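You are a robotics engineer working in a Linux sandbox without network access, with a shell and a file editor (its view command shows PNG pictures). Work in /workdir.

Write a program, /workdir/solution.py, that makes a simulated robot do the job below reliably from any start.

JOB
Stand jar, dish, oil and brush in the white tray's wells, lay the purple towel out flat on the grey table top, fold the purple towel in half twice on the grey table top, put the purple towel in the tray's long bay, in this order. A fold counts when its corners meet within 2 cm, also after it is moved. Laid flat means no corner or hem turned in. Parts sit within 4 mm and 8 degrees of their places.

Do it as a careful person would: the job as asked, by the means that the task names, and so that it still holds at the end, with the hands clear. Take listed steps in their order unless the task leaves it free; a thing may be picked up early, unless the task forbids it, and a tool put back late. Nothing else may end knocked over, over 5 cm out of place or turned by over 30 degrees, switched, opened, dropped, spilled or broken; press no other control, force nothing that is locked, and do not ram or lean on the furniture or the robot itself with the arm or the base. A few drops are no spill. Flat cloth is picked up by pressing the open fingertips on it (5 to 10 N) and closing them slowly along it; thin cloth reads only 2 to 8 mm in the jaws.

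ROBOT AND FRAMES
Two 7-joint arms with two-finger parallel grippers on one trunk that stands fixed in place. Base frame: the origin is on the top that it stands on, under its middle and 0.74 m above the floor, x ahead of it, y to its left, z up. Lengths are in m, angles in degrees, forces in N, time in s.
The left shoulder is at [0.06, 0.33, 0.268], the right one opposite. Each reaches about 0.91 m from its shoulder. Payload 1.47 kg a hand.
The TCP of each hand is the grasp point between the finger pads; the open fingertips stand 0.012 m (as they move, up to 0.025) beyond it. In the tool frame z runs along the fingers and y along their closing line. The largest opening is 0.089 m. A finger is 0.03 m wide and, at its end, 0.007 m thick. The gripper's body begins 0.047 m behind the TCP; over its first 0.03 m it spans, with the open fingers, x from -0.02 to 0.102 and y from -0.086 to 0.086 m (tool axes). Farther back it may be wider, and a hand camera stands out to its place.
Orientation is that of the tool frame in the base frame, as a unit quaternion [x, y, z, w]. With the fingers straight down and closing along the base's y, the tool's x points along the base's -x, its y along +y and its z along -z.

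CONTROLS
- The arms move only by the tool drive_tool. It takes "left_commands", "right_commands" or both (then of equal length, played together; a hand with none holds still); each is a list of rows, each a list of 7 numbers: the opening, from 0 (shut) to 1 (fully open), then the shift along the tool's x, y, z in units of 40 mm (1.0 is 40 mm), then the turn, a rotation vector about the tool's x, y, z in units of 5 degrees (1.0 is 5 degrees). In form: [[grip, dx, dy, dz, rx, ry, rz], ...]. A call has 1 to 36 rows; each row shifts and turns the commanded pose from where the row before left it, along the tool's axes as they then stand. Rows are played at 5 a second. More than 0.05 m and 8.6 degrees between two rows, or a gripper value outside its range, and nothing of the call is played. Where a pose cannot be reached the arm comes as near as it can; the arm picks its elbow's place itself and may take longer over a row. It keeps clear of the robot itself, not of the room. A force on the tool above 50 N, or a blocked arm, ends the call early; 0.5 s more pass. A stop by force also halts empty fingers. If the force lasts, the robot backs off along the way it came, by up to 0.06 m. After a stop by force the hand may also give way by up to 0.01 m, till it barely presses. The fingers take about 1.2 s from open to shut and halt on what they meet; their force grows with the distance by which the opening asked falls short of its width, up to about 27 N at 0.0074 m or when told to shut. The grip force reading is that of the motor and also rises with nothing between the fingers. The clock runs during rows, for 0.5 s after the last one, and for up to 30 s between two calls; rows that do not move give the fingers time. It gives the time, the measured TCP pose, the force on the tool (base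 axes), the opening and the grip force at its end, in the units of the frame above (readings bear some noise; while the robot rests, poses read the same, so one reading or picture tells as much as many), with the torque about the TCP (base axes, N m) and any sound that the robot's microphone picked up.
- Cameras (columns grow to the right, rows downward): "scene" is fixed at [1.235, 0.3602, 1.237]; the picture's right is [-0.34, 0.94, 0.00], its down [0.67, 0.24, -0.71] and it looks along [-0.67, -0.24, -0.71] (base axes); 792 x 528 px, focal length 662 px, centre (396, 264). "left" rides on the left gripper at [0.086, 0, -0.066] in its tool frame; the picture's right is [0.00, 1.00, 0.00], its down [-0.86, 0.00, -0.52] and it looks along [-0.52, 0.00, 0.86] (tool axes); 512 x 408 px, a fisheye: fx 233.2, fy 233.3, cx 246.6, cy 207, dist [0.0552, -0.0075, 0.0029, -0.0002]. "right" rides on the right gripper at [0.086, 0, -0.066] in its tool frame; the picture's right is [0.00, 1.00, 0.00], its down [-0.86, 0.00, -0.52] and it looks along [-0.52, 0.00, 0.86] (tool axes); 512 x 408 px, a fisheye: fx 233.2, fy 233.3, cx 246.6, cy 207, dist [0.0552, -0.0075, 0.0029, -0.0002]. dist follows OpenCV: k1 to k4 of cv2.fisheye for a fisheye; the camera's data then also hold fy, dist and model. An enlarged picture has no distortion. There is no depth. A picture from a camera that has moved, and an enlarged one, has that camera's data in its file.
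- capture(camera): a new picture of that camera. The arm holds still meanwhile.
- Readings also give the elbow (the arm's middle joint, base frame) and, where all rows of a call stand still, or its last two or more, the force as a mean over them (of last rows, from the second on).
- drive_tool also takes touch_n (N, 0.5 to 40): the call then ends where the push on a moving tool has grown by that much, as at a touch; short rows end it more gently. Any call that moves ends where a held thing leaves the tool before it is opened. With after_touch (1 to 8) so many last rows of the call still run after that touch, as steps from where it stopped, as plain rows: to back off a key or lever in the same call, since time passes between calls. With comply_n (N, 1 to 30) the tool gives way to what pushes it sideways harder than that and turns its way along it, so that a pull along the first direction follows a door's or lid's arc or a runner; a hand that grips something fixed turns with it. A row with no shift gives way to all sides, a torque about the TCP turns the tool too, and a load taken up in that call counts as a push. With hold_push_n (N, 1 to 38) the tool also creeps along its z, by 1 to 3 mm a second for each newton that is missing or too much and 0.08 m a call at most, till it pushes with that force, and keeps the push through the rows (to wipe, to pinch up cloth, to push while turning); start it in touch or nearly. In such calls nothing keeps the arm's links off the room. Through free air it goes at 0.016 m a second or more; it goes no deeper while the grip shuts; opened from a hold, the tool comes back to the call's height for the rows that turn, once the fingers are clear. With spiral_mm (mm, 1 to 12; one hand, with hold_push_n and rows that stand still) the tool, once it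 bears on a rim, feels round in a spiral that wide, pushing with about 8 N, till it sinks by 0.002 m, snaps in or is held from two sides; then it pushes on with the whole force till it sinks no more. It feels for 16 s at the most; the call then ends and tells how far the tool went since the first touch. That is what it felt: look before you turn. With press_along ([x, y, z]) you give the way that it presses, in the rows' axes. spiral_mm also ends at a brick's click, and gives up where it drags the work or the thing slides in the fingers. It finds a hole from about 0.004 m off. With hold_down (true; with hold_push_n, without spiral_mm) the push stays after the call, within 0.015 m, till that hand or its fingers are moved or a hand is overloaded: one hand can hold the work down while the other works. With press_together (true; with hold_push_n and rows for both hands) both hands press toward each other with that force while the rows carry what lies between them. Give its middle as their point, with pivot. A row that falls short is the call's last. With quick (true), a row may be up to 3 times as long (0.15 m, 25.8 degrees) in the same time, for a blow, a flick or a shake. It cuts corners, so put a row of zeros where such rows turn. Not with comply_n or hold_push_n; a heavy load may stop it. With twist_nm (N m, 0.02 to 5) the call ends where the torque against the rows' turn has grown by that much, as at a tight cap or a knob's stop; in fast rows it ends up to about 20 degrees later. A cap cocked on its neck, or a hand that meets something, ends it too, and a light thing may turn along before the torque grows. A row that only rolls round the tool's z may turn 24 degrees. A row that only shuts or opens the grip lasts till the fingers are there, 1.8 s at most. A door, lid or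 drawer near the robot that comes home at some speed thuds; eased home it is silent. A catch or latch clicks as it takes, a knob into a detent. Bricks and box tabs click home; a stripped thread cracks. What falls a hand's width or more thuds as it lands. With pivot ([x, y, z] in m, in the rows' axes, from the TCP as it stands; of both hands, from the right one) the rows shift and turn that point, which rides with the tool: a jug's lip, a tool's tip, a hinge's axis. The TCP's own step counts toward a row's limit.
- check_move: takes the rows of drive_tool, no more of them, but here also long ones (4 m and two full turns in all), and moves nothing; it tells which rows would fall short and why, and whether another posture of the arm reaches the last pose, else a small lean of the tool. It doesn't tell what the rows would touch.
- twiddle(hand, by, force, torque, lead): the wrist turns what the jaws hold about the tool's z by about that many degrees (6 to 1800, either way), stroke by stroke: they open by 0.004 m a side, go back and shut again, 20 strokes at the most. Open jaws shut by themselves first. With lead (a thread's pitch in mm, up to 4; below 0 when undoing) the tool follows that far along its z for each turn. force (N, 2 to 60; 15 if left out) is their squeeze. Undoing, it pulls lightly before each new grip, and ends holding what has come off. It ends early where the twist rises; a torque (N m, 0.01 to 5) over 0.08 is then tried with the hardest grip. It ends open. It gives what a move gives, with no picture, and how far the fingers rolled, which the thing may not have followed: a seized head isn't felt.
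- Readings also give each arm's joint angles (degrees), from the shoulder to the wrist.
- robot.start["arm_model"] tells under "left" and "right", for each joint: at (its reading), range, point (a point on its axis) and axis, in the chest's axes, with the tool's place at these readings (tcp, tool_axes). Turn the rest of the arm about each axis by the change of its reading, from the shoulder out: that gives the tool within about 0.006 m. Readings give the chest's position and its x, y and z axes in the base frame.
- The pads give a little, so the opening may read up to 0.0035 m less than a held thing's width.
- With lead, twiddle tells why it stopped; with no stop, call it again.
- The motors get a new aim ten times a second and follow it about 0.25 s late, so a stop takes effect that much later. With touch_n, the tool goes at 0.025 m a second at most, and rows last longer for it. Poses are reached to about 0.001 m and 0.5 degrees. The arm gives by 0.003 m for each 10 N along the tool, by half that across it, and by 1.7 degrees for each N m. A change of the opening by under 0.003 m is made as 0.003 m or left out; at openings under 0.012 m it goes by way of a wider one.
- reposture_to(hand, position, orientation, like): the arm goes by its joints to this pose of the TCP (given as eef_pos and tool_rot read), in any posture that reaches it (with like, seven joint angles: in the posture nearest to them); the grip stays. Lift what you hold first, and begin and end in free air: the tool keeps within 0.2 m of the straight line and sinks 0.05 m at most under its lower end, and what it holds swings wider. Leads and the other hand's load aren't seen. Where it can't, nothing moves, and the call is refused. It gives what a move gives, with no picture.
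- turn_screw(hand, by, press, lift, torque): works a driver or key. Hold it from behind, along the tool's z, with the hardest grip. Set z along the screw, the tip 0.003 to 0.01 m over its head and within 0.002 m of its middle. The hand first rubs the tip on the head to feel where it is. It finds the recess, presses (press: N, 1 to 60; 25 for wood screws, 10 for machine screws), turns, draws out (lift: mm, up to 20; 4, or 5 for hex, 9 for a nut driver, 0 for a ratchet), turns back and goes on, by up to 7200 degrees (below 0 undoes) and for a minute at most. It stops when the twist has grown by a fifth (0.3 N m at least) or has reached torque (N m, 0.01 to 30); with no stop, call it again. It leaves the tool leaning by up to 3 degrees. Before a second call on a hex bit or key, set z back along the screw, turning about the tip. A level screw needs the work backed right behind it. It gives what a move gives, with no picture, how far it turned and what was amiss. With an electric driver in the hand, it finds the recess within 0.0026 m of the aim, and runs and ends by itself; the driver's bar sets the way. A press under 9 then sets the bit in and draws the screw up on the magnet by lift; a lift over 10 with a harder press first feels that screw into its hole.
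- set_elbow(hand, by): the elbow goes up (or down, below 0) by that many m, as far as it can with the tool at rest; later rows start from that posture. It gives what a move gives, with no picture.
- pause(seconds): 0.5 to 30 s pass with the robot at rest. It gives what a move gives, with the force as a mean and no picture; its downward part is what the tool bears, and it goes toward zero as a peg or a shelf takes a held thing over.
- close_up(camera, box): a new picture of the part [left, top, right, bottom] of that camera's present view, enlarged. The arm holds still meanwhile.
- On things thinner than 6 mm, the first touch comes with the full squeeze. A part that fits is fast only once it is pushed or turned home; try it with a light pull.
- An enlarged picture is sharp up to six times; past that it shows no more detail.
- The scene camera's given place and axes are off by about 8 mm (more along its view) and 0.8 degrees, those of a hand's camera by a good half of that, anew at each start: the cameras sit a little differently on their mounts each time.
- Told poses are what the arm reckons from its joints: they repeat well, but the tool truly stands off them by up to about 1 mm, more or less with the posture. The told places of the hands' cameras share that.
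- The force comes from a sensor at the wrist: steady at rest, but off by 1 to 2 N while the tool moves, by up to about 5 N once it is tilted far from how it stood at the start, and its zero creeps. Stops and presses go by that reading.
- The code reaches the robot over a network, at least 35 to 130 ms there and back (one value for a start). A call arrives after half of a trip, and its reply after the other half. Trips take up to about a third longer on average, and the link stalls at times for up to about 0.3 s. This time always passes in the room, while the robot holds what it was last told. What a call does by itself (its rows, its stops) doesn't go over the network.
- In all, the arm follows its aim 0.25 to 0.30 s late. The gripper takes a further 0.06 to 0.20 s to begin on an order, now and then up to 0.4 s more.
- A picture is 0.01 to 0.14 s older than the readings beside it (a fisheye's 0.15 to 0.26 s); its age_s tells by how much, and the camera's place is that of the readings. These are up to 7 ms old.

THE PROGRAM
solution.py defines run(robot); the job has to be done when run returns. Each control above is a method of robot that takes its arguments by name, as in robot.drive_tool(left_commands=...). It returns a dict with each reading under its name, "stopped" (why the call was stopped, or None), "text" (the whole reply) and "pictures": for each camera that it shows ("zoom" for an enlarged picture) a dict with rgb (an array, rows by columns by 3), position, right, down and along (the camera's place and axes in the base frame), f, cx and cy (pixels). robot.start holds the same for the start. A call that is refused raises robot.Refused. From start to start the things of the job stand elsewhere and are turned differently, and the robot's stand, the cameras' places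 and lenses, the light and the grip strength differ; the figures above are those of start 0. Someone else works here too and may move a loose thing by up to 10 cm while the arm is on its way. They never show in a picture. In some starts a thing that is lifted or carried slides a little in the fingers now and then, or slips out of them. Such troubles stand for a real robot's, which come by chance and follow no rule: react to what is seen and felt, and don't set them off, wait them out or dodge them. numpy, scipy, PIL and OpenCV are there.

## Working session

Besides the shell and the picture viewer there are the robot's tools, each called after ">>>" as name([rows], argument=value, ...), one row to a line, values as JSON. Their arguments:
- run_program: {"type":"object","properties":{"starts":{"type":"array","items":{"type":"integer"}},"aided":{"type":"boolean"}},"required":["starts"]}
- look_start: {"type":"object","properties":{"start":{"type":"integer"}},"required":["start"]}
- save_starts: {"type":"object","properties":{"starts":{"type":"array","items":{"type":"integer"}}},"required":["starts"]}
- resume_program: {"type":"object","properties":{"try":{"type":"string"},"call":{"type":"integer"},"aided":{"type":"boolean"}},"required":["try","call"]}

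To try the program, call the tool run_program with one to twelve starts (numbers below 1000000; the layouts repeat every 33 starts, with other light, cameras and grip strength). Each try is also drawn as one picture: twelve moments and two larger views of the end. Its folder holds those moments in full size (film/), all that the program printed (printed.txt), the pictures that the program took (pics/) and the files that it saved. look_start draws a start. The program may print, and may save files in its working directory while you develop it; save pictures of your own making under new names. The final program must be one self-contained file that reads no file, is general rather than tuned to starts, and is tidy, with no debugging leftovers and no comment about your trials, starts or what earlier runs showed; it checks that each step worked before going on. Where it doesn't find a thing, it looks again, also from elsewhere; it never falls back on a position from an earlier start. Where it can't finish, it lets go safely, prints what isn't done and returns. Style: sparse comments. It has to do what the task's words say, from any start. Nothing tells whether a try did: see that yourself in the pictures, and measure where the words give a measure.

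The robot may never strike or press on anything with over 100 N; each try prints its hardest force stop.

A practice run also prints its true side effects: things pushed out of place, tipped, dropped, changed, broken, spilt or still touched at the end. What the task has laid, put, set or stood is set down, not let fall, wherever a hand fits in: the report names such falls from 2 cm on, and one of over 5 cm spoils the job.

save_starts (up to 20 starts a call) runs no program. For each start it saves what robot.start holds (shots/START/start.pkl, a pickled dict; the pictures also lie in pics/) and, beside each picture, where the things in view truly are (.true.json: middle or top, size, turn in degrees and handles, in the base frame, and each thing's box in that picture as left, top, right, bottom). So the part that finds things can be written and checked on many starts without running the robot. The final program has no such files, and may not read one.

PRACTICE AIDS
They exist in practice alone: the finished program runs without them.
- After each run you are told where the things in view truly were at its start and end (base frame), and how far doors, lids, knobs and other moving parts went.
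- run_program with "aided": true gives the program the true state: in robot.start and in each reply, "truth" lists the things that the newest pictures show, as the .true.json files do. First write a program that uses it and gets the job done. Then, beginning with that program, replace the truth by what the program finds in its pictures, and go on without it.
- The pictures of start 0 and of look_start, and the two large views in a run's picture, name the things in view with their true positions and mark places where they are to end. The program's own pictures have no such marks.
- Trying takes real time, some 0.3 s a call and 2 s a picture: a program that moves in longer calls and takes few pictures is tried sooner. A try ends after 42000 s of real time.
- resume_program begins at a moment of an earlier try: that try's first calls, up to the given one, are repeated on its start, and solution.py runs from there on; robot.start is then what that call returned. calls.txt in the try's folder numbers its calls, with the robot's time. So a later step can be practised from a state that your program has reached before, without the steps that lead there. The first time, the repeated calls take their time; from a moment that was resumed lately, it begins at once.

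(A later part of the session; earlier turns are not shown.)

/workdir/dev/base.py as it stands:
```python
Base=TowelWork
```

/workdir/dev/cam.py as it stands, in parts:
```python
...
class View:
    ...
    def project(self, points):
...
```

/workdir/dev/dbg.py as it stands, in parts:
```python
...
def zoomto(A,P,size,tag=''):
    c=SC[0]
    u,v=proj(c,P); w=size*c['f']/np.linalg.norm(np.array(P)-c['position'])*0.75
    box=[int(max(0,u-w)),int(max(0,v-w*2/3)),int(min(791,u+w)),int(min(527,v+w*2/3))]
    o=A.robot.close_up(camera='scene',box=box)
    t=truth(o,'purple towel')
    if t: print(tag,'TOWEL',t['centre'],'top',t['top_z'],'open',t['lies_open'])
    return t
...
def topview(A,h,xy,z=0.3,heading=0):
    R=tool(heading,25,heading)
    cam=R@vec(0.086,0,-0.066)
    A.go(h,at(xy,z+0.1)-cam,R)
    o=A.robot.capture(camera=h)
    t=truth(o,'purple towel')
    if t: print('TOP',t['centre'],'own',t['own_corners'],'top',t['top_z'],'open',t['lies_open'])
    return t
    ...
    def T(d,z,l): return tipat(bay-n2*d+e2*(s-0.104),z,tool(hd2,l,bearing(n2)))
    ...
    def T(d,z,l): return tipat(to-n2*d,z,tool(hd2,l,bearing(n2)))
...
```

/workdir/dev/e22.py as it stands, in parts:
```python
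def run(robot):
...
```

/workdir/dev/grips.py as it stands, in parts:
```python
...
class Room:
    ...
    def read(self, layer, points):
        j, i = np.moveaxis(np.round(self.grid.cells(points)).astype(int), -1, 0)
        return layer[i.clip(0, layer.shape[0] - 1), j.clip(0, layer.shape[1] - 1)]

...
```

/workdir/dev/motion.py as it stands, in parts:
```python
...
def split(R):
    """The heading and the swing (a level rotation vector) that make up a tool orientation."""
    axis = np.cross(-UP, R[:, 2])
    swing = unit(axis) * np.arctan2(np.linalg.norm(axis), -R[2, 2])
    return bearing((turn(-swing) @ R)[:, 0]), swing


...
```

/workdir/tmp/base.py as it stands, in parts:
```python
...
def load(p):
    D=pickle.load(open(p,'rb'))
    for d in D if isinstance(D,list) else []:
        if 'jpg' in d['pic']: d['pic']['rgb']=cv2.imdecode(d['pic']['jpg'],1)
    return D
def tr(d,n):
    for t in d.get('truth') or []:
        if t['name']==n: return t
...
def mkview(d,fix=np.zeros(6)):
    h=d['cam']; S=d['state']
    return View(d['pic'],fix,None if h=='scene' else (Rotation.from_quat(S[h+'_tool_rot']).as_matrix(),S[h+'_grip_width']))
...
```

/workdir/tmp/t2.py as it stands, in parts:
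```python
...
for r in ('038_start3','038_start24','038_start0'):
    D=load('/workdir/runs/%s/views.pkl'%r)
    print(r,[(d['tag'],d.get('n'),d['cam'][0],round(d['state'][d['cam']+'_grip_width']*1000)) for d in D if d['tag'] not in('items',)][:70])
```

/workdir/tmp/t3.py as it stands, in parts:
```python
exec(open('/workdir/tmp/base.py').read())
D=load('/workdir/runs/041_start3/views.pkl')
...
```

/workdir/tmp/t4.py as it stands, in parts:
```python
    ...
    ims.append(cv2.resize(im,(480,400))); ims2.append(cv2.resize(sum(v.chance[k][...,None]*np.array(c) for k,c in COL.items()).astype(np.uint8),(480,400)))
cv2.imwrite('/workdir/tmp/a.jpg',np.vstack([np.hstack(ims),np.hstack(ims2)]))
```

```bash
cd /workdir; for s in 0 3 7 11; do echo == $s; grep "!!\|agrees" runs/042_start$s/log.txt | cut -c1-110 | tr '\n' ';' ; echo; grep -A100 "WELLS DONE" runs/042_start$s/log.txt | cut -c1-230; done
```

```text
== 0
 agrees 0.88; agrees 0.94; agrees 1.00; agrees 1.00;
WELLS DONE [267 501s 9m]
tray [292 546s 10m] [  0.4131   0.4207 -90.366 ] from [0.3994 0.2611 0.2755]
outline [297 554s 10m] whole True area 0.26 size [186, 217] sides [173, 200, 141, 125] dent 26 corners [(392, -452, 2.2), (567, -293, 2.4), (518, -468, 2.4), (502, -288, 2.6), (387, -311, 2.7)] 
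       TRUE [[400, -291, 27], [607, -330, 4], [480, -478, 3], [477, -289, 7]] top 53 open 0.27 spread 211
outline [300 559s 11m] whole True area 0.28 size [202, 224] sides [209, 186, 150, 96] dent 45 corners [(605, -329, 1.2), (477, -477, 2.3), (386, -287, 2.4), (390, -434, 2.6), (562, -280, 2.8)] 
       TRUE [[400, -291, 27], [607, -330, 4], [480, -478, 3], [477, -289, 7]] top 53 open 0.27 spread 211
 pinch [305 570s 11m] True right [586, -344] hd 40 w 4.4 dz 3
 moved cloth [307 580s 12m] True right w 4.1 miss [-1, 1, -2]
outline [310 583s 13m] whole False area 0.41 size [175, 349] sides [152, 346, 136, 281] dent 34 corners [(441, -114, 0.9), (575, -146, 1.2), (434, -461, 2.8), (320, -364, 2.9), (326, -329, 3.1)] 
       TRUE [[364, -297, 12], [455, -347, 33], [449, -122, 11], [442, -114, 7]] top 40 open 0.41 spread 233
 pinch [316 594s 14m] True left [434, -137] hd -107 w 4.4 dz 1
 moved cloth [317 598s 15m] True left w 4.4 miss [1, 0, -4] right w 4.1 miss [0, 2, -2]
 moved cloth [319 603s 16m] True left w 4.4 miss [-1, 0, 2] right w 4.1 miss [8, 3, 12]
 laid (np.float64(0.44284535751576515), 0.21, -1) 0.3032047200158227
outline [328 619s 16m] whole True area 0.36 size [145, 382] sides [99, 311, 134, 373] dent 29 corners [(446, 128, 0.8), (315, 169, 1.4), (279, -213, 2.5), (394, -136, 2.7), (253, -186, 3.1)] 
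       TRUE [[342, -125, 3], [275, -100, 11], [318, 157, 15], [319, 167, 9]] top 60 open 0.36 spread 293
outline [331 622s 17m] whole True area 0.36 size [145, 381] sides [47, 366, 134, 359] dent 60 corners [(448, 128, 0.9), (317, 169, 1.2), (290, -215, 1.7), (401, -134, 1.9), (256, -181, 2.1)] 
       TRUE [[342, -125, 3], [275, -100, 11], [318, 157, 15], [319, 167, 9]] top 60 open 0.36 spread 293
 pinch [336 637s 17m] True right [310, 146] hd 73 w 6.5 dz 1
 moved cloth [338 648s 18m] True right w 4.4 miss [1, -1, -4]
outline [342 654s 19m] whole False area 0.40 size [138, 412] sides [133, 316, 96, 411] dent 36 corners [(325, -59, 1.8), (545, -352, 2.3), (428, -62, 2.7), (504, -333, 2.8), (457, -452, 3.3)] 
       TRUE [[324, -60, 3], [363, -77, 5], [467, -401, 36], [467, -396, 33]] top 48 open 0.43 spread 370
 pinch [348 669s 21m] True left [330, -83] hd -78 w 6.0 dz -1
 moved cloth [349 672s 21m] True left w 4.8 miss [0, 0, -3] right w 4.4 miss [-1, 1, 1]
 moved cloth [351 677s 22m] True left w 4.8 miss [-1, 1, 1] right w 4.4 miss [1, 0, 4]
 laid (np.float64(0.44284535751576515), 0.21, -1) 0.36322245301724126
outline [360 693s 23m] whole True area 0.57 size [232, 454] sides [120, 317, 259, 450] dent 56 corners [(531, 78, 0.8), (333, -253, 1.2), (293, 200, 1.8), (452, -222, 1.8)] 
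       TRUE [[291, 199, 3], [533, 80, 3], [332, -253, 3], [322, -214, 12]] top 24 open 0.59 spread 454
 pinch [365 706s 23m] True right [511, 92] hd 147 w 4.8 dz -2
 moved cloth [367 719s 24m] True right w 4.4 miss [-2, -1, -3]
outline [371 725s 24m] whole False area 0.39 size [135, 480] sides [5, 452, 52, 477] dent 89 corners [(511, 23, 1.0), (474, -369, 2.4), (386, -211, 2.9), (420, -62, 2.9), (555, -35, 3.2)] 
       TRUE [[493, -229, 10], [451, -436, 11], [463, -204, 3], [512, 22, 3]] top 49 open 0.40 spread 462
 pinch [377 742s 26m] True left [493, 7] hd -140 w 6.8 dz -2
 moved cloth [378 745s 26m] True left w 5.6 miss [0, -2, -4] right w 4.4 miss [1, -1, -1]
 moved cloth [380 751s 27m] True left w 5.6 miss [0, 0, 1] right w 4.4 miss [-1, -1, 0]
 laid (np.float64(0.44284535751576515), 0.21, -1) 0.439100959150395
outline [387 761s 27m] whole True area 0.34 size [149, 452] sides [7, 362, 154, 447] dent 41 corners [(427, 124, 2.1), (321, -222, 2.8), (332, 226, 3.0), (297, -196, 4.3)] 
       TRUE [[331, -7, 37], [325, -230, 11], [395, 78, 3], [318, 238, 10]] top 45 open 0.34 spread 468
outline [394 773s 27m] whole True area 0.36 size [151, 477] sides [22, 463, 31, 462] dent 104 corners [(428, 123, 2.0), (437, 31, 2.6), (316, 254, 2.7), (293, 211, 2.8), (352, 230, 3.2)] 
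       TRUE [[329, -8, 37], [325, -230, 11], [395, 78, 3], [327, 239, 22]] top 46 open 0.34 spread 469
outline [397 775s 28m] whole True area 0.35 size [147, 475] sides [13, 464, 28, 466] dent 103 corners [(430, 122, 2.0), (296, 208, 2.7), (438, 27, 2.7), (320, 253, 2.7), (354, 228, 3.4)] 
       TRUE [[329, -8, 37], [325, -230, 11], [395, 78, 3], [327, 239, 22]] top 46 open 0.34 spread 469
 pinch [402 787s 28m] True right [323, -222] hd 31 w 6.0 dz -3
 moved cloth [404 796s 29m] True right w 5.3 miss [-1, 1, -3]
outline [408 803s 30m] whole False area 0.40 size [159, 478] sides [3, 473, 50, 465] dent 121 corners [(563, 6, 1.7), (505, 2, 2.8), (453, -442, 4.2)] 
       TRUE [[447, -230, 20], [457, -420, 28], [423, -162, 3], [564, 5, 12]] top 43 open 0.40 spread 438
 pinch [414 818s 31m] True left [561, -18] hd -95 w 5.6 dz -1
 moved cloth [415 822s 31m] True left w 5.3 miss [-1, -1, -6] right w 4.8 miss [1, 0, -1]
 moved cloth [417 828s 32m] True left w 5.6 miss [0, -1, 0] right w 5.3 miss [1, 0, 2]
 laid (np.float64(0.44284535751576515), 0.21, -1) 0.4400001013513397
outline [424 838s 33m] whole True area 0.53 size [215, 463] sides [254, 203, 239, 461] dent 49 corners [(507, 102, 1.0), (502, -99, 1.2), (280, -229, 2.4), (330, 228, 3.4)] 
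       TRUE [[504, -99, 3], [301, -234, 29], [509, 104, 3], [320, 236, 35]] top 36 open 0.53 spread 470
 pinch [430 849s 33m] True right [490, -78] hd 119 w 4.8 dz -2
 moved cloth [431 852s 33m] True left w 5.3 miss [0, -1, -1] right w 4.8 miss [-1, 0, -5]
 moved cloth [433 858s 34m] True left w 5.3 miss [0, -1, -1] right w 4.8 miss [1, 0, 1]
 laid (0.364, 0.24500000000000002, 1) 0.3541031555292413
FLAT [435 863s 34m] False
== 3
!! [77 129s 2m] drive_tool stopped in row 1 (right hand): the held thing left the tool; the commanded pose is ; agrees 0.89; agrees 0.80; agrees 0.95; agrees 1.00;!! [288 516s 10m] drive_tool stopped in row 3 (left hand): it sank and bears again, or is held from two sides;;
WELLS DONE [297 529s 10m]
tray [313 559s 11m] [  0.4096   0.4228 -90.5418] from [0.3999 0.2591 0.1119]
outline [318 569s 11m] whole True area 0.27 size [184, 219] sides [165, 198, 140, 129] dent 23 corners [(576, -266, 0.9), (545, -227, 1.6), (361, -380, 1.9), (357, -238, 2.4), (488, -392, 2.7)] 
       TRUE [[372, -222, 27], [578, -267, 4], [447, -412, 3], [449, -222, 7]] top 53 open 0.27 spread 211
outline [321 573s 11m] whole True area 0.28 size [202, 224] sides [210, 188, 152, 93] dent 43 corners [(576, -266, 0.8), (444, -410, 2.2), (359, -367, 2.7), (357, -220, 2.7), (538, -216, 2.8)] 
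       TRUE [[372, -222, 27], [578, -267, 4], [447, -412, 3], [449, -222, 7]] top 53 open 0.27 spread 211
 pinch [326 588s 12m] True right [557, -280] hd 38 w 6.1 dz 3
 moved cloth [328 597s 13m] True right w 3.8 miss [-1, 0, -1]
outline [331 601s 14m] whole False area 0.33 size [169, 333] sides [137, 316, 158, 190] dent 38 corners [(394, -182, 1.6), (427, -464, 2.3), (343, -332, 2.5), (381, -402, 2.8), (547, -191, 3.4)] 
       TRUE [[413, -281, 11], [513, -388, 21], [394, -185, 5], [499, -141, 13]] top 44 open 0.36 spread 247
 pinch [337 611s 15m] True left [398, -205] hd -80 w 3.8 dz -2
 moved cloth [338 616s 16m] True left w 3.2 miss [1, 0, -4] right w 3.8 miss [-1, 1, -3]
 moved cloth [340 622s 16m] True left w 3.2 miss [1, 1, -1] right w 3.8 miss [7, -1, 10]
 laid (np.float64(0.44284535751576515), 0.21, -1) 0.26610890396282755
outline [349 637s 17m] whole True area 0.55 size [274, 339] sides [112, 267, 271, 342] dent 36 corners [(553, 46, 0.9), (302, 155, 1.4), (487, -86, 2.2), (285, -197, 3.3), (374, -158, 3.3)] 
       TRUE [[282, -6, 29], [396, -126, 16], [306, 153, 6], [555, 46, 3]] top 55 open 0.54 spread 293
 pinch [354 648s 18m] True right [297, 131] hd 77 w 3.2 dz -2
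 moved cloth [356 657s 18m] True right w 2.9 miss [-1, -4, -2]
outline [360 664s 19m] whole False area 0.45 size [165, 463] sides [4, 446, 30, 460] dent 120 corners [(506, 1, 1.2), (552, -91, 2.4), (391, -76, 2.5), (452, -414, 3.3), (454, -459, 4.5)] 
       TRUE [[508, 0, 3], [467, -189, 3], [466, -405, 40], [488, -189, 25]] top 40 open 0.47 spread 407
 pinch [366 673s 20m] True left [519, -20] hd -59 w 4.8 dz -2
 moved cloth [367 677s 20m] True left w 4.8 miss [-2, 0, -7] right w 2.9 miss [-1, 2, -2]
 moved cloth [369 683s 21m] True left w 4.8 miss [1, 1, 0] right w 2.9 miss [1, 0, 3]
 laid (np.float64(0.44284535751576515), 0.21, -1) 0.4385001920903538
outline [376 694s 22m] whole True area 0.43 size [205, 444] sides [68, 305, 245, 438] dent 35 corners [(480, 58, 0.9), (259, -205, 1.4), (435, -49, 1.5), (329, -205, 1.8), (258, -119, 3.1)] 
       TRUE [[320, 229, 25], [482, 59, 3], [304, -196, 57], [408, -28, 3]] top 57 open 0.40 spread 425
outline [383 705s 23m] whole True area 0.49 size [219, 478] sides [64, 445, 37, 472] dent 157 corners [(479, 60, 0.9), (433, -50, 1.4), (264, -227, 2.2), (328, -210, 2.2), (290, 255, 3.0)] 
       TRUE [[292, 255, 3], [482, 59, 3], [303, -197, 57], [408, -28, 3]] top 57 open 0.46 spread 452
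outline [386 707s 23m] whole True area 0.47 size [214, 483] sides [50, 449, 35, 474] dent 158 corners [(480, 60, 0.9), (435, -50, 1.1), (329, -212, 2.3), (281, -232, 2.3), (290, 255, 2.3)] 
       TRUE [[292, 255, 3], [482, 59, 3], [303, -197, 57], [408, -28, 3]] top 57 open 0.46 spread 452
 pinch [391 722s 24m] True right [462, 76] hd 138 w 4.8 dz -2
 moved cloth [393 734s 25m] True right w 4.5 miss [-1, -3, -3]
outline [397 739s 25m] whole True area 0.50 size [171, 461] sides [131, 378, 76, 451] dent 43 corners [(468, 21, 1.0), (397, -2, 2.3), (530, -102, 2.3), (452, -448, 3.2)] 
       TRUE [[487, -271, 3], [451, -443, 16], [516, -132, 3], [471, 20, 3]] top 43 open 0.48 spread 463
 pinch [403 754s 26m] True left [477, -1] hd -68 w 6.1 dz -2
 moved cloth [404 757s 26m] True left w 4.8 miss [-2, 0, -4] right w 4.5 miss [0, 0, 0]
 moved cloth [406 762s 27m] True left w 4.8 miss [0, 0, 1] right w 4.5 miss [2, 0, 2]
 laid (np.float64(0.44284535751576515), 0.21, -1) 0.4387001016489605
outline [413 773s 27m] whole True area 0.57 size [229, 469] sides [262, 206, 236, 466] dent 55 corners [(523, -102, 0.9), (500, 97, 1.2), (301, 237, 3.8), (290, -236, 3.9)] 
       TRUE [[524, -103, 3], [301, -241, 15], [502, 97, 3], [321, 240, 11]] top 27 open 0.58 spread 481
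 pinch [419 784s 28m] True right [511, -81] hd 120 w 4.8 dz -1
 moved cloth [420 788s 29m] True left w 4.8 miss [1, -2, -1] right w 4.8 miss [0, -1, -4]
 moved cloth [422 793s 29m] True left w 4.8 miss [1, -1, -1] right w 4.8 miss [0, 1, -1]
 laid (0.364, 0.24500000000000002, 1) 0.3596002750273988
outline [431 806s 29m] whole True area 0.99 size [290, 423] sides [268, 406, 267, 414] dent 20 corners [(319, 212, 0.9), (315, -204, 1.1), (589, 206, 1.6), (586, -205, 1.7)] 
       TRUE [[588, -205, 3], [313, -207, 3], [320, 210, 7], [590, 203, 3]] top 10 open 0.99 spread 495
 pinch [441 824s 30m] True left [587, 182] hd -95 w 4.8 dz -2 right [586, -181] hd 90 w 4.8 dz -2
 moved cloth [442 826s 30m] True left w 4.8 miss [-1, -1, -5] right w 4.8 miss [-2, -2, -5]
 moved cloth [443 831s 31m] True left w 4.8 miss [2, 0, 0] right w 4.8 miss [2, -1, 1]
 laid (0.364, 0.24500000000000002, 1) 0.36390067326126235
FLAT [445 834s 31m] False
== 7
 agrees 0.65; agrees 0.76; agrees 0.93; agrees 1.00;
WELLS DONE [260 510s 10m]
tray [276 540s 11m] [  0.4124   0.42   -90.4958] from [0.4009 0.2596 0.0304]
outline [281 548s 11m] whole False area 0.26 size [188, 227] sides [138, 129, 158, 203] dent 26 corners [(583, -330, 0.9), (542, -301, 1.7), (365, -372, 2.3), (404, -502, 2.5), (473, -317, 2.8)] 
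       TRUE [[374, -348, 27], [585, -331, 4], [501, -508, 3], [448, -326, 7]] top 53 open 0.27 spread 212
outline [284 553s 11m] whole True area 0.28 size [203, 223] sides [149, 97, 212, 185] dent 46 corners [(583, -330, 0.7), (495, -507, 2.2), (362, -345, 2.3), (404, -487, 2.6), (531, -291, 2.8)] 
       TRUE [[374, -348, 27], [585, -331, 4], [501, -508, 3], [448, -326, 7]] top 53 open 0.27 spread 212
 pinch [289 568s 12m] True right [563, -316] hd 325 w 7.2 dz 3
 moved cloth [291 578s 13m] True right w 5.6 miss [-1, 0, -3]
outline [294 583s 13m] whole True area 0.37 size [128, 412] sides [71, 371, 99, 386] dent 37 corners [(559, -77, 2.3), (386, -436, 2.3), (480, -390, 2.4), (458, -63, 2.7), (510, -48, 3.0)] 
       TRUE [[429, -438, 3], [385, -449, 3], [425, -128, 5], [493, -131, 4]] top 43 open 0.42 spread 336
 pinch [300 594s 15m] True left [555, -101] hd -100 w 11.6 dz 2
 moved cloth [301 598s 15m] True left w 9.6 miss [0, -1, -4] right w 5.6 miss [-1, 1, 0]
 moved cloth [303 602s 16m] True left w 10.4 miss [5, -2, 5] right w 6.0 miss [2, 0, 3]
 laid (np.float64(0.44284535751576515), 0.21, -1) 0.3323025274957059
outline [312 616s 16m] whole True area 0.56 size [203, 418] sides [191, 359, 131, 419] dent 15 corners [(429, 177, 1.3), (497, -177, 1.4), (307, -215, 2.2), (301, 211, 2.9)] 
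       TRUE [[498, -180, 3], [288, -162, 4], [432, 175, 3], [375, 138, 8]] top 49 open 0.55 spread 366
 pinch [322 638s 18m] True left [428, 153] hd -93 w 6.4 dz -2 right [494, -153] hd 97 w 6.4 dz -1
 moved cloth [323 641s 18m] True left w 6.4 miss [0, 0, -4] right w 6.4 miss [-1, -1, -3]
 moved cloth [325 647s 18m] True left w 6.4 miss [1, 1, 0] right w 6.4 miss [-1, 0, -1]
 laid (0.364, 0.24500000000000002, 1) 0.3592008397567384
outline [334 660s 18m] whole True area 0.48 size [240, 417] sides [159, 410, 252, 280] dent 90 corners [(340, 106, 1.1), (570, -205, 1.6), (580, 209, 1.8), (417, -164, 1.8), (383, -97, 2.4)] 
       TRUE [[570, -206, 8], [382, -100, 5], [583, 203, 3], [340, 105, 3]] top 43 open 0.51 spread 409
 pinch [339 675s 19m] True right [353, 86] hd -57 w 6.8 dz -2
 moved cloth [341 686s 20m] True right w 6.4 miss [-1, -2, -5]
outline [345 691s 21m] whole False area 0.44 size [184, 407] sides [137, 385, 153, 283] dent 36 corners [(410, -60, 2.3), (563, -87, 2.8), (493, -44, 3.7), (462, -448, 4.4), (418, -389, 4.6)] 
       TRUE [[512, -44, 16], [460, -154, 3], [471, -308, 3], [453, -431, 10]] top 43 open 0.44 spread 391
 pinch [351 702s 22m] True left [393, -77] hd -135 w 6.8 dz -2
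 moved cloth [352 706s 22m] True left w 5.2 miss [1, 0, -5] right w 6.4 miss [1, 0, 1]
 moved cloth [354 711s 23m] True left w 5.2 miss [1, 1, 1] right w 6.4 miss [1, -1, 1]
 laid (np.float64(0.44284535751576515), 0.21, -1) 0.37900757172672184
outline [363 725s 24m] whole True area 0.63 size [287, 402] sides [352, 393, 286, 101] dent 42 corners [(567, 91, 1.3), (328, 258, 2.1), (270, 186, 3.0), (285, -169, 3.7)] 
       TRUE [[568, 90, 3], [367, 202, 3], [430, 1, 3], [276, -175, 7]] top 25 open 0.63 spread 394
outline [366 729s 24m] whole True area 0.63 size [286, 403] sides [346, 393, 283, 108] dent 41 corners [(567, 91, 1.2), (328, 257, 2.1), (271, 190, 2.9), (262, -157, 3.4), (296, -165, 4.4)] 
       TRUE [[568, 90, 3], [367, 202, 3], [430, 1, 3], [276, -175, 7]] top 25 open 0.63 spread 394
 pinch [371 740s 24m] True right [306, -156] hd 41 w 7.2 dz -2
 moved cloth [373 750s 25m] True right w 3.2 miss [1, 0, 0]
outline [377 754s 25m] whole False area 0.45 size [184, 450] sides [5, 447, 41, 445] dent 106 corners [(543, -18, 1.7), (502, -14, 2.3), (375, -176, 2.8), (451, -460, 2.9), (433, -372, 4.7)] 
       TRUE [[399, -155, 3], [499, -16, 3], [504, -195, 15], [467, -446, 35]] top 47 open 0.44 spread 431
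 pinch [383 764s 26m] True left [550, -41] hd -73 w 7.2 dz -0
 moved cloth [384 767s 26m] True left w 6.0 miss [-1, 0, -5] right w 3.2 miss [1, 1, 0]
 moved cloth [386 773s 26m] True left w 6.0 miss [1, -1, 0] right w 3.2 miss [3, 1, 2]
 laid (np.float64(0.44284535751576515), 0.21, -1) 0.42470113132577575
outline [393 782s 27m] whole True area 0.57 size [232, 448] sides [131, 284, 235, 443] dent 47 corners [(481, -41, 1.2), (518, 98, 1.6), (254, -186, 3.0), (306, 216, 4.6), (341, 239, 4.9)] 
       TRUE [[509, 88, 3], [340, 258, 3], [483, -43, 8], [260, -189, 21]] top 35 open 0.57 spread 454
FLAT [395 787s 28m] False
== 11
 agrees 0.91;!! [142 254s 5m] drive_tool stopped in row 8 (left hand): the held thing left the tool; the commanded pose is ; agrees 0.90; agrees 0.92;!! [299 539s 10m] drive_tool stopped in row 12 (left hand): the held thing left the tool; the commanded pose i; agrees 1.00;
WELLS DONE [388 694s 13m]
tray [404 724s 14m] [  0.4108   0.421  -90.2454] from [0.4012 0.2603 0.1531]
outline [409 733s 14m] whole False area 0.20 size [178, 195] sides [168, 190, 132, 91] dent 27 corners [(496, -359, 2.5), (382, -512, 2.5), (385, -382, 2.6), (574, -389, 3.4), (452, -353, 3.9)] 
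       TRUE [[390, -364, 27], [596, -411, 4], [463, -554, 3], [468, -365, 7]] top 53 open 0.27 spread 211
outline [412 736s 14m] whole True area 0.27 size [199, 221] sides [208, 186, 149, 93] dent 42 corners [(597, -410, 0.9), (460, -552, 2.4), (382, -362, 2.5), (380, -507, 2.6), (560, -363, 2.8)] 
       TRUE [[390, -364, 27], [596, -411, 4], [463, -554, 3], [468, -365, 7]] top 53 open 0.27 spread 211
 pinch [417 751s 16m] True right [582, -391] hd 308 w 7.2 dz 5
 moved cloth [419 762s 17m] True right w 4.8 miss [-2, -1, -2]
outline [422 766s 17m] whole True area 0.45 size [141, 425] sides [44, 421, 134, 415] dent 31 corners [(470, -34, 0.7), (602, -67, 1.5), (384, -441, 1.7), (422, -455, 3.1)] 
       TRUE [[442, -412, 2], [387, -447, 11], [470, -43, 10], [471, -33, 5]] top 36 open 0.48 spread 422
 pinch [428 781s 18m] True left [462, -57] hd -110 w 7.2 dz 1
 moved cloth [429 784s 19m] True left w 4.4 miss [1, 1, -5] right w 4.4 miss [0, 3, -3]
 moved cloth [431 790s 20m] True left w 4.4 miss [0, 0, 2] right w 4.8 miss [3, -1, 5]
 laid (np.float64(0.44284535751576515), 0.21, -1) 0.3670078840132646
outline [440 805s 20m] whole True area 0.51 size [209, 438] sides [212, 347, 130, 405] dent 59 corners [(484, -157, 1.2), (300, 204, 1.2), (432, 186, 1.4), (271, -197, 2.0), (314, -233, 2.6)] 
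       TRUE [[483, -161, 3], [265, -207, 4], [302, 196, 14], [312, 202, 4]] top 36 open 0.54 spread 412
 pinch [450 826s 22m] True left [429, 162] hd -99 w 6.0 dz 3 right [473, -135] hd 117 w 7.6 dz 1
 moved cloth [451 829s 22m] True left w 5.6 miss [0, 2, -5] right w 6.8 miss [-1, 0, -4]
 moved cloth [453 836s 23m] True left w 6.4 miss [2, -1, 4] right w 7.2 miss [2, 1, 1]
 laid (0.364, 0.24500000000000002, 1) 0.36060046626410125
outline [462 852s 23m] whole True area 0.65 size [269, 409] sides [265, 410, 123, 391] dent 28 corners [(327, -127, 0.7), (467, 241, 1.0), (582, -210, 1.6), (584, 202, 1.9)] 
       TRUE [[582, -212, 6], [321, -132, 4], [464, 239, 5], [557, 188, 3]] top 34 open 0.66 spread 466
 pinch [472 873s 25m] True left [574, 180] hd -114 w 7.2 dz 2 right [586, -186] hd 80 w 6.8 dz 1
 moved cloth [473 876s 25m] True left w 6.4 miss [-3, 0, -4] right w 6.4 miss [-2, 0, -4]
 moved cloth [474 881s 25m] True left w 6.4 miss [2, -1, 0] right w 6.4 miss [2, 0, -1]
 laid (0.364, 0.24500000000000002, 1) 0.364
outline [483 896s 26m] whole True area 0.70 size [269, 421] sides [265, 416, 106, 409] dent 28 corners [(326, -135, 0.5), (579, -216, 2.0), (481, 243, 2.0), (585, 205, 2.8), (519, 227, 6.0)] 
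       TRUE [[581, -217, 4], [320, -140, 4], [484, 242, 6], [493, 146, 3]] top 35 open 0.72 spread 469
 pinch [493 917s 27m] True left [578, 182] hd -106 w 12.8 dz -0 right [583, -193] hd 81 w 6.0 dz 1
 moved cloth [494 920s 27m] True left w 12.4 miss [-2, -1, -5] right w 6.0 miss [0, 0, -3]
 moved cloth [495 925s 28m] True left w 12.4 miss [0, 1, 0] right w 6.0 miss [0, 1, -1]
 laid (0.364, 0.24500000000000002, 1) 0.364
FLAT [497 929s 28m] False
```

```bash
cd /workdir && cat > tmp/tv.py <<'E'
# usage: tv.py rundir [tags] [cols] [scale] [from n] [to n] ; draws towel views with outline and true corners
exec(open('/workdir/tmp/base.py').read())
def arg(i,d): return type(d)(sys.argv[i]) if len(sys.argv)>i else d
ims=[]
for r in arg(1,'').split(','):
  for d in load('/workdir/runs/%s/views.pkl'%r):
    if d['tag'] in arg(2,'towel').split(',') and arg(5,0)<=d['n']<=arg(6,99999):
        v=mkview(d,d['fix'] if d['fix'] is not None else np.zeros(6)); im=np.ascontiguousarray(v.rgb[...,::-1]); T=tr(d,'purple towel')
        if T:
            for k,p in enumerate(v.project(np.array(T['own_corners']))):
                p=tuple(p.clip(-999,999).astype(int).tolist()); cv2.circle(im,p,2,(0,255,255),-1); cv2.putText(im,str(k),(p[0]+3,p[1]-3),0,0.5,(0,255,255),1)
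        im=cv2.resize(im,(int(512*arg(4,0.75)),int(408*arg(4,0.75))),interpolation=cv2.INTER_AREA); cv2.putText(im,'%s %d %s'%(r[9:],d['n'],d['cam']),(3,14),0,0.5,(0,255,0),1); ims.append(im)
c=arg(3,5)
while len(ims)%c: ims.append(ims[0]*0)
cv2.imwrite('/workdir/tmp/a.jpg',np.vstack([np.hstack(ims[i:i+c]) for i in range(0,len(ims),c)]))
E
python3 tmp/tv.py 042_start0,042_start3,042_start7,042_start11 towel 5 0.75 0 0 2>/dev/null; python3 - <<'E'
import subprocess,cv2,numpy as np
rows=[]
for s,a,b in ((0,299,345),(3,320,362),(7,283,335),(11,411,463)):
    subprocess.run(['python3','/workdir/tmp/tv.py','042_start%d'%s,'towel,unmoved','9','0.75',str(a),str(b)]); rows.append(cv2.imread('/workdir/tmp/a.jpg')[:306,:384*5])
cv2.imwrite('/workdir/tmp/a.jpg',np.vstack(rows))
E
sed -n 60,200p dev/dbg.py
```

```text
def pinch2(A,spots,push=8,steps=8,z0=0.031):
    A.follow({h:[(at(xy,0.09),R,w),(at(xy,z0),R,w)] for h,(xy,R,w) in spots.items()}); st(A,'down',*spots)
    A.fingers({h:0 for h in spots},steps=steps,rest=2,hold_push_n=push); st(A,'closed',*spots)
def jaws(A,h):
    A.robot.close_up(camera=h,box=[186,200,306,320])
def gaps(t):
    C=np.array(t['own_corners']); print('  corners mm',np.round(C*1000).astype(int).tolist(),'spread %.0f'%(1000*np.linalg.norm(C[:,None,:2]-C[None,:,:2],axis=-1).max()))
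def gaps0(t):
    C=np.array(t['own_corners']); print('  gaps mm',{f'{i}{j}':(np.round((C[i]-C[j])*1000).astype(int).tolist()) for i in range(4) for j in range(i) if np.linalg.norm(C[i]-C[j])<0.08})
def sweep_pose(spot,n,hd,lean,w,z):
    """TCP so that the inner pad's tip is at spot, height z"""
    R=tool(hd,lean,bearing(n)); y=R[:,1]*np.sign(R[:2,1]@n)
    return at(spot,z)-y*w/2-R[:,2]*tip_reach(w),R
def sweep(A,specs,push=8,steps=10):
    # spec: spot (inner pad), n, heading, w0, w_end, lean0, lean1, z, pin
    A.follow({h:[(sweep_pose(s['spot'],s['n'],s['hd'],s['l0'],s['w'],0.07)[0],tool(s['hd'],s['l0'],bearing(s['n'])),s['w']),sweep_pose(s['spot'],s['n'],s['hd'],s['l0'],s['w'],s['z']+0.001)] for h,s in specs.items()}); st(A,'down',*specs)
    P={}
    for h,s in specs.items():
        P[h]=[]
        for k in range(1,steps+1):
            f=k/steps; w=s['w']*(1-f); we=max(w,s['we'])
            l=s['l0']+(s['l1']-s['l0'])*((s['w']-we)/(s['w']-s['we']))**2
            p,R=sweep_pose(s['spot']-s['n']*(1-s['pin'])*(s['w']-we)/2,s['n'],s['hd'],l,we,s['z']+0.001)
            P[h].append((p,R,w))
        P[h]+=[P[h][-1]]*2
    A.follow(P,hold_push_n=push); st(A,'closed',*specs)
def tipat(p,z,R): return at(p,z)-R[:,2]*0.025,R
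def scoop(A,specs,push=8,steps=10):
    # spot, n, hd, w, we (closed width), t (pile under inner finger), lmax
    def pose(s,w,dz=0):
        w=max(w,s['we']); l=min(np.degrees(np.arcsin(min(1,s['t']/(w+0.007)))),s['lmax'])
        p,R=sweep_pose(s['spot'],s['n'],s['hd'],l,w,(w+0.007)*np.sin(np.radians(l))+dz); return p,R
    A.follow({h:[pose(s,s['w'],0.06)+(s['w'],),pose(s,s['w'],0.001)] for h,s in specs.items()}); st(A,'down',*specs)
    P={h:[pose(s,s['w']*(1-k/steps),0.001)+(s['w']*(1-k/steps),) for k in list(range(1,steps+1))+[steps]*2] for h,s in specs.items()}
    A.follow(P,hold_push_n=push); st(A,'closed',*specs)
def release(A,hs,w):
    A.fingers({h:w for h in hs},steps=2,rest=2)
    A.follow({h:[(A.pos(h)-A.rot(h)[:,2]*0.04,A.rot(h)),(A.pos(h)-A.rot(h)[:,2]*0.04+UP*0.08,tool(split(A.rot(h))[0]))] for h in hs},0.1)
def fold1(A,C,D=0.030,s=0.024):
    e=unit(C[3]-C[0]); n=perp(e); n=n if n[0]<0 else -n
    hd={'left':bearing(e),'right':bearing(-e)}
    E={'left':e,'right':-e}; far={'left':C[0],'right':C[3]}; near={'left':C[1],'right':C[2]}
    A.settle('right',at(far['right'],0.15),tool(hd['right']));A.settle('left',at(far['left'],0.15),tool(hd['left']))
    scoop(A,{h:dict(spot=far[h]+s*E[h]+n*D,n=n,hd=hd[h],w=0.048,we=0.008,t=0.004,lmax=20) for h in HANDS})
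    back=bearing(-n)
    p0={h:far[h]+s*E[h]+n*(D-0.004) for h in HANDS}; p1={h:near[h]+s*E[h]-n*(D-0.005) for h in HANDS}
    prof=[(0.05,0.035,-10,0.001),(0.22,0.075,0,0.002),(0.5,0.10,3,0.003),(0.78,0.07,5,0.003),(0.98,0.035,5,0.003),(1,0.014,5,0.002)]
    def path(h,prof): return [tipat(p0[h]+(p1[h]-p0[h])*f-E[h]*sx,z,tool(hd[h],l,back)) for f,z,l,sx in prof]
    A.follow({h:path(h,prof) for h in HANDS},0.1); st(A,'end',*HANDS)
    gaps(zoomto(A,vec(0.40,-0.2,0.0),0.45))
    release(A,HANDS,0.022)
    t=zoomto(A,vec(0.40,-0.2,0.0),0.4); gaps(t); return t
def fold2(A,C,s=0.04,D=0.036,short=0.03,lean=25,apex=0.16,zend=0.024):
    a=(C[2]+C[3])/2; b=(C[0]+C[1])/2
    n=unit(b-a); e=-perp(n)
    hd=bearing(e); h='right'
    A.go('left',vec(0.35,0.3,0.25),tool(-20))
    scoop(A,{'right':dict(spot=a+e*s+n*D,n=n,hd=hd,w=0.054,we=0.014,t=0.008,lmax=22)})
    p0=a+e*s+n*(D-0.007); p1=b+e*s-n*short
    back=bearing(-n)
    prof=[(0.04,0.045,-15),(0.22,0.72*apex,0),(0.5,apex,0.4*lean),(0.75,0.7*apex,0.8*lean),(0.93,0.055,lean),(1,zend,lean)]
    def path(prof): return [tipat(p0+(p1-p0)*f,z,tool(hd,l,back)) for f,z,l in prof]
    A.follow({'right':path(prof[:3])},0.1); st(A,'mid','right')
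    zoomto(A,vec(0.40,-0.15,0.05),0.35)
    A.follow({'right':path(prof[3:])},0.1); st(A,'end','right')
    gaps(zoomto(A,vec(0.40,-0.1,0.0),0.3))
    release(A,['right'],0.03)
    t=zoomto(A,vec(0.40,-0.1,0.0),0.3); gaps(t); return t
def own(t): return np.array(t['own_corners'])[:,:2]
def fold2r(A,C,s=0.04,D=0.036,short=0.028,lean=50,apex=0.16,zend=0.022,lmax=30):
    b=(C[2]+C[3])/2; a=(C[0]+C[1])/2
    n=unit(b-a); e=perp(n)
    hd=bearing(e); h='right'
    A.go('left',vec(0.35,0.35,0.25),tool(0))
    A.settle(h,at(a,0.15),tool(hd))
    scoop(A,{'right':dict(spot=a+e*s+n*D,n=n,hd=hd,w=0.054,we=0.014,t=0.008,lmax=lmax)})
    p0=a+e*s+n*(D-0.007); p1=b+e*s-n*short
    back=bearing(-n)
    prof=[(0.04,0.045,-20),(0.22,0.72*apex,0),(0.5,apex,0.4*lean),(0.75,0.7*apex,0.8*lean),(0.93,0.055,lean),(1,zend,lean)]
    def path(prof): return [tipat(p0+(p1-p0)*f,z,tool(hd,l,back)) for f,z,l in prof]
    A.follow({'right':path(prof)},0.1); st(A,'end','right')
    gaps(zoomto(A,at(b-n*0.07+e*0.06,0.03),0.3))
    R=A.rot(h); y=R[:,1]*np.sign(R[2,1])
    A.go(h,A.pos(h)+y*0.009,R,0.024,speed=0.03); A.fingers({h:0.024},rest=1)
    A.follow({h:[(A.pos(h)-A.rot(h)[:,2]*0.04,A.rot(h)),(A.pos(h)-A.rot(h)[:,2]*0.04+UP*0.08,tool(hd))]},0.1)
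    t=zoomto(A,at(b-n*0.07+e*0.06,0.0),0.25); gaps(t); return t
def unhand(A,h,w):
    R=A.rot(h); y=R[:,1]*np.sign(R[2,1])
    A.go(h,A.pos(h)+y*(w-A.width(h))/2,R,w,speed=0.03); A.fingers({h:w},rest=1)
    A.follow({h:[(A.pos(h)-R[:,2]*0.04,R),(A.pos(h)-R[:,2]*0.04+UP*0.08,tool(split(R)[0]))]},0.1)
def fold2b(A,C,s=0.055,D=0.036,short=0.028,lean=50,apex=0.16,zend=0.022,lmax=30,drag=0.06):
    a=(C[2]+C[3])/2; b=(C[0]+C[1])/2
    n=unit(b-a); e=-perp(n)
    hd=bearing(e); h='right'
    A.go('left',vec(0.35,0.35,0.25),tool(0))
    A.settle(h,at(a,0.15),tool(hd))
    scoop(A,{'right':dict(spot=a+e*s+n*D,n=n,hd=hd,w=0.054,we=0.010,t=0.009,lmax=lmax)})
    p0=a+e*s+n*(D-0.007)
    if drag:
        A.follow({h:[tipat(p0-n*0.005,0.022,tool(hd,lmax,bearing(n))),tipat(p0-n*drag,0.022,tool(hd,lmax,bearing(n)))]},0.06)
        p0=p0-n*drag
        t=zoomto(A,vec(0.40,-0.25,0.0),0.4); gaps(t); C=own(t); b=(C[0]+C[1])/2
    p1=b+e*s-n*short
    back=bearing(-n)
    prof=[(0.04,0.045,-20),(0.22,0.72*apex,0),(0.5,apex,0.4*lean),(0.75,0.8*apex,0.8*lean),(0.93,zend+0.035,lean),(1,zend,lean)]
    def path(prof): return [tipat(p0+(p1-p0)*f,z,tool(hd,l,back)) for f,z,l in prof]
    A.follow({'right':path(prof)},0.1); st(A,'end','right')
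    gaps(zoomto(A,at(b-n*0.07+e*0.06,0.03),0.3))
    unhand(A,h,0.024)
    A.go('right',vec(0.35,-0.5,0.25),tool(0))
    t=zoomto(A,at(b-n*0.07+e*0.06,0.0),0.25); gaps(t); return t
def carryB(A,t,s=0.075,D=0.04,lmax=35,lean=40):
    C=own(t); K=np.array(t['corners'])[:,:2]; K=K[np.argsort(K[:,0])]
    near=K[:2][np.argsort(-K[:2,1])]; e=unit(near[1]-near[0]); n=perp(e); c=C.mean(0); h='left'
    c=c+n*np.min((C-c)@n)
    hd=bearing(-e)
    hd=bearing(e)
    A.settle(h,at(c+e*s,0.15),tool(hd))
    scoop(A,{h:dict(spot=c+e*s+n*D,n=n,hd=hd,w=0.06,we=0.018,t=0.013,lmax=lmax)})
    zoomto(A,at(c+n*0.06+e*0.08,0.02),0.3)
    p=c+e*s
    A.follow({h:[tipat(p+n*0.035,0.05,tool(hd,lmax,bearing(n))),tipat(p+n*0.06,0.11,tool(hd,15,bearing(n))),tipat(p+n*0.07,0.17,tool(hd))]},0.1); st(A,'up',h)
    gaps(zoomto(A,at(p+n*0.07,0.1),0.3))
    u=vec(np.sin(np.radians(-98)),-np.cos(np.radians(-98))); bay=vec(0.276,0.243)
    n2=perp(u); e2=-perp(n2)
    hd2=bearing(e2)
    print('n2',n2,'e2',e2)
    def T(d,z,l): return tipat(bay-n2*d+e2*(s-0.104),z,tool(hd2,l,bearing(n2)))
    A.follow({h:[T(-0.05,0.17,0)]},0.15); st(A,'over',h)
    gaps(zoomto(A,at(bay,0.1),0.4))
    A.follow({h:[T(-0.05,0.125,10),T(-0.02,0.10,20),T(0.015,0.06,lean),T(0.035,0.03,lean),T(0.036,0.017,lean)]},0.08); st(A,'laid',h)
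    gaps(zoomto(A,at(bay,0.03),0.4))
    unhand(A,h,0.034)
    t=zoomto(A,at(bay,0.03),0.35); gaps(t); print(t)
def gather(A,h,c,hd,w=0.08,push=9,t=0.014):
    R=tool(hd)
    A.follow({h:[(at(c,0.11),R,w),(at(c,t+tip_reach(w)),R,w)]},0.12); st(A,'down',h)
    P=[(at(c,t+tip_reach(w*f)),R,w*f) for f in list(np.linspace(1,0,15))+[0,0]]
    A.follow({h:P},hold_push_n=push); st(A,'closed',h)
def spread(A,h,c,hd,floor,w=0.08,t=0.014):
    R=tool(hd); w0=A.width(h)
```

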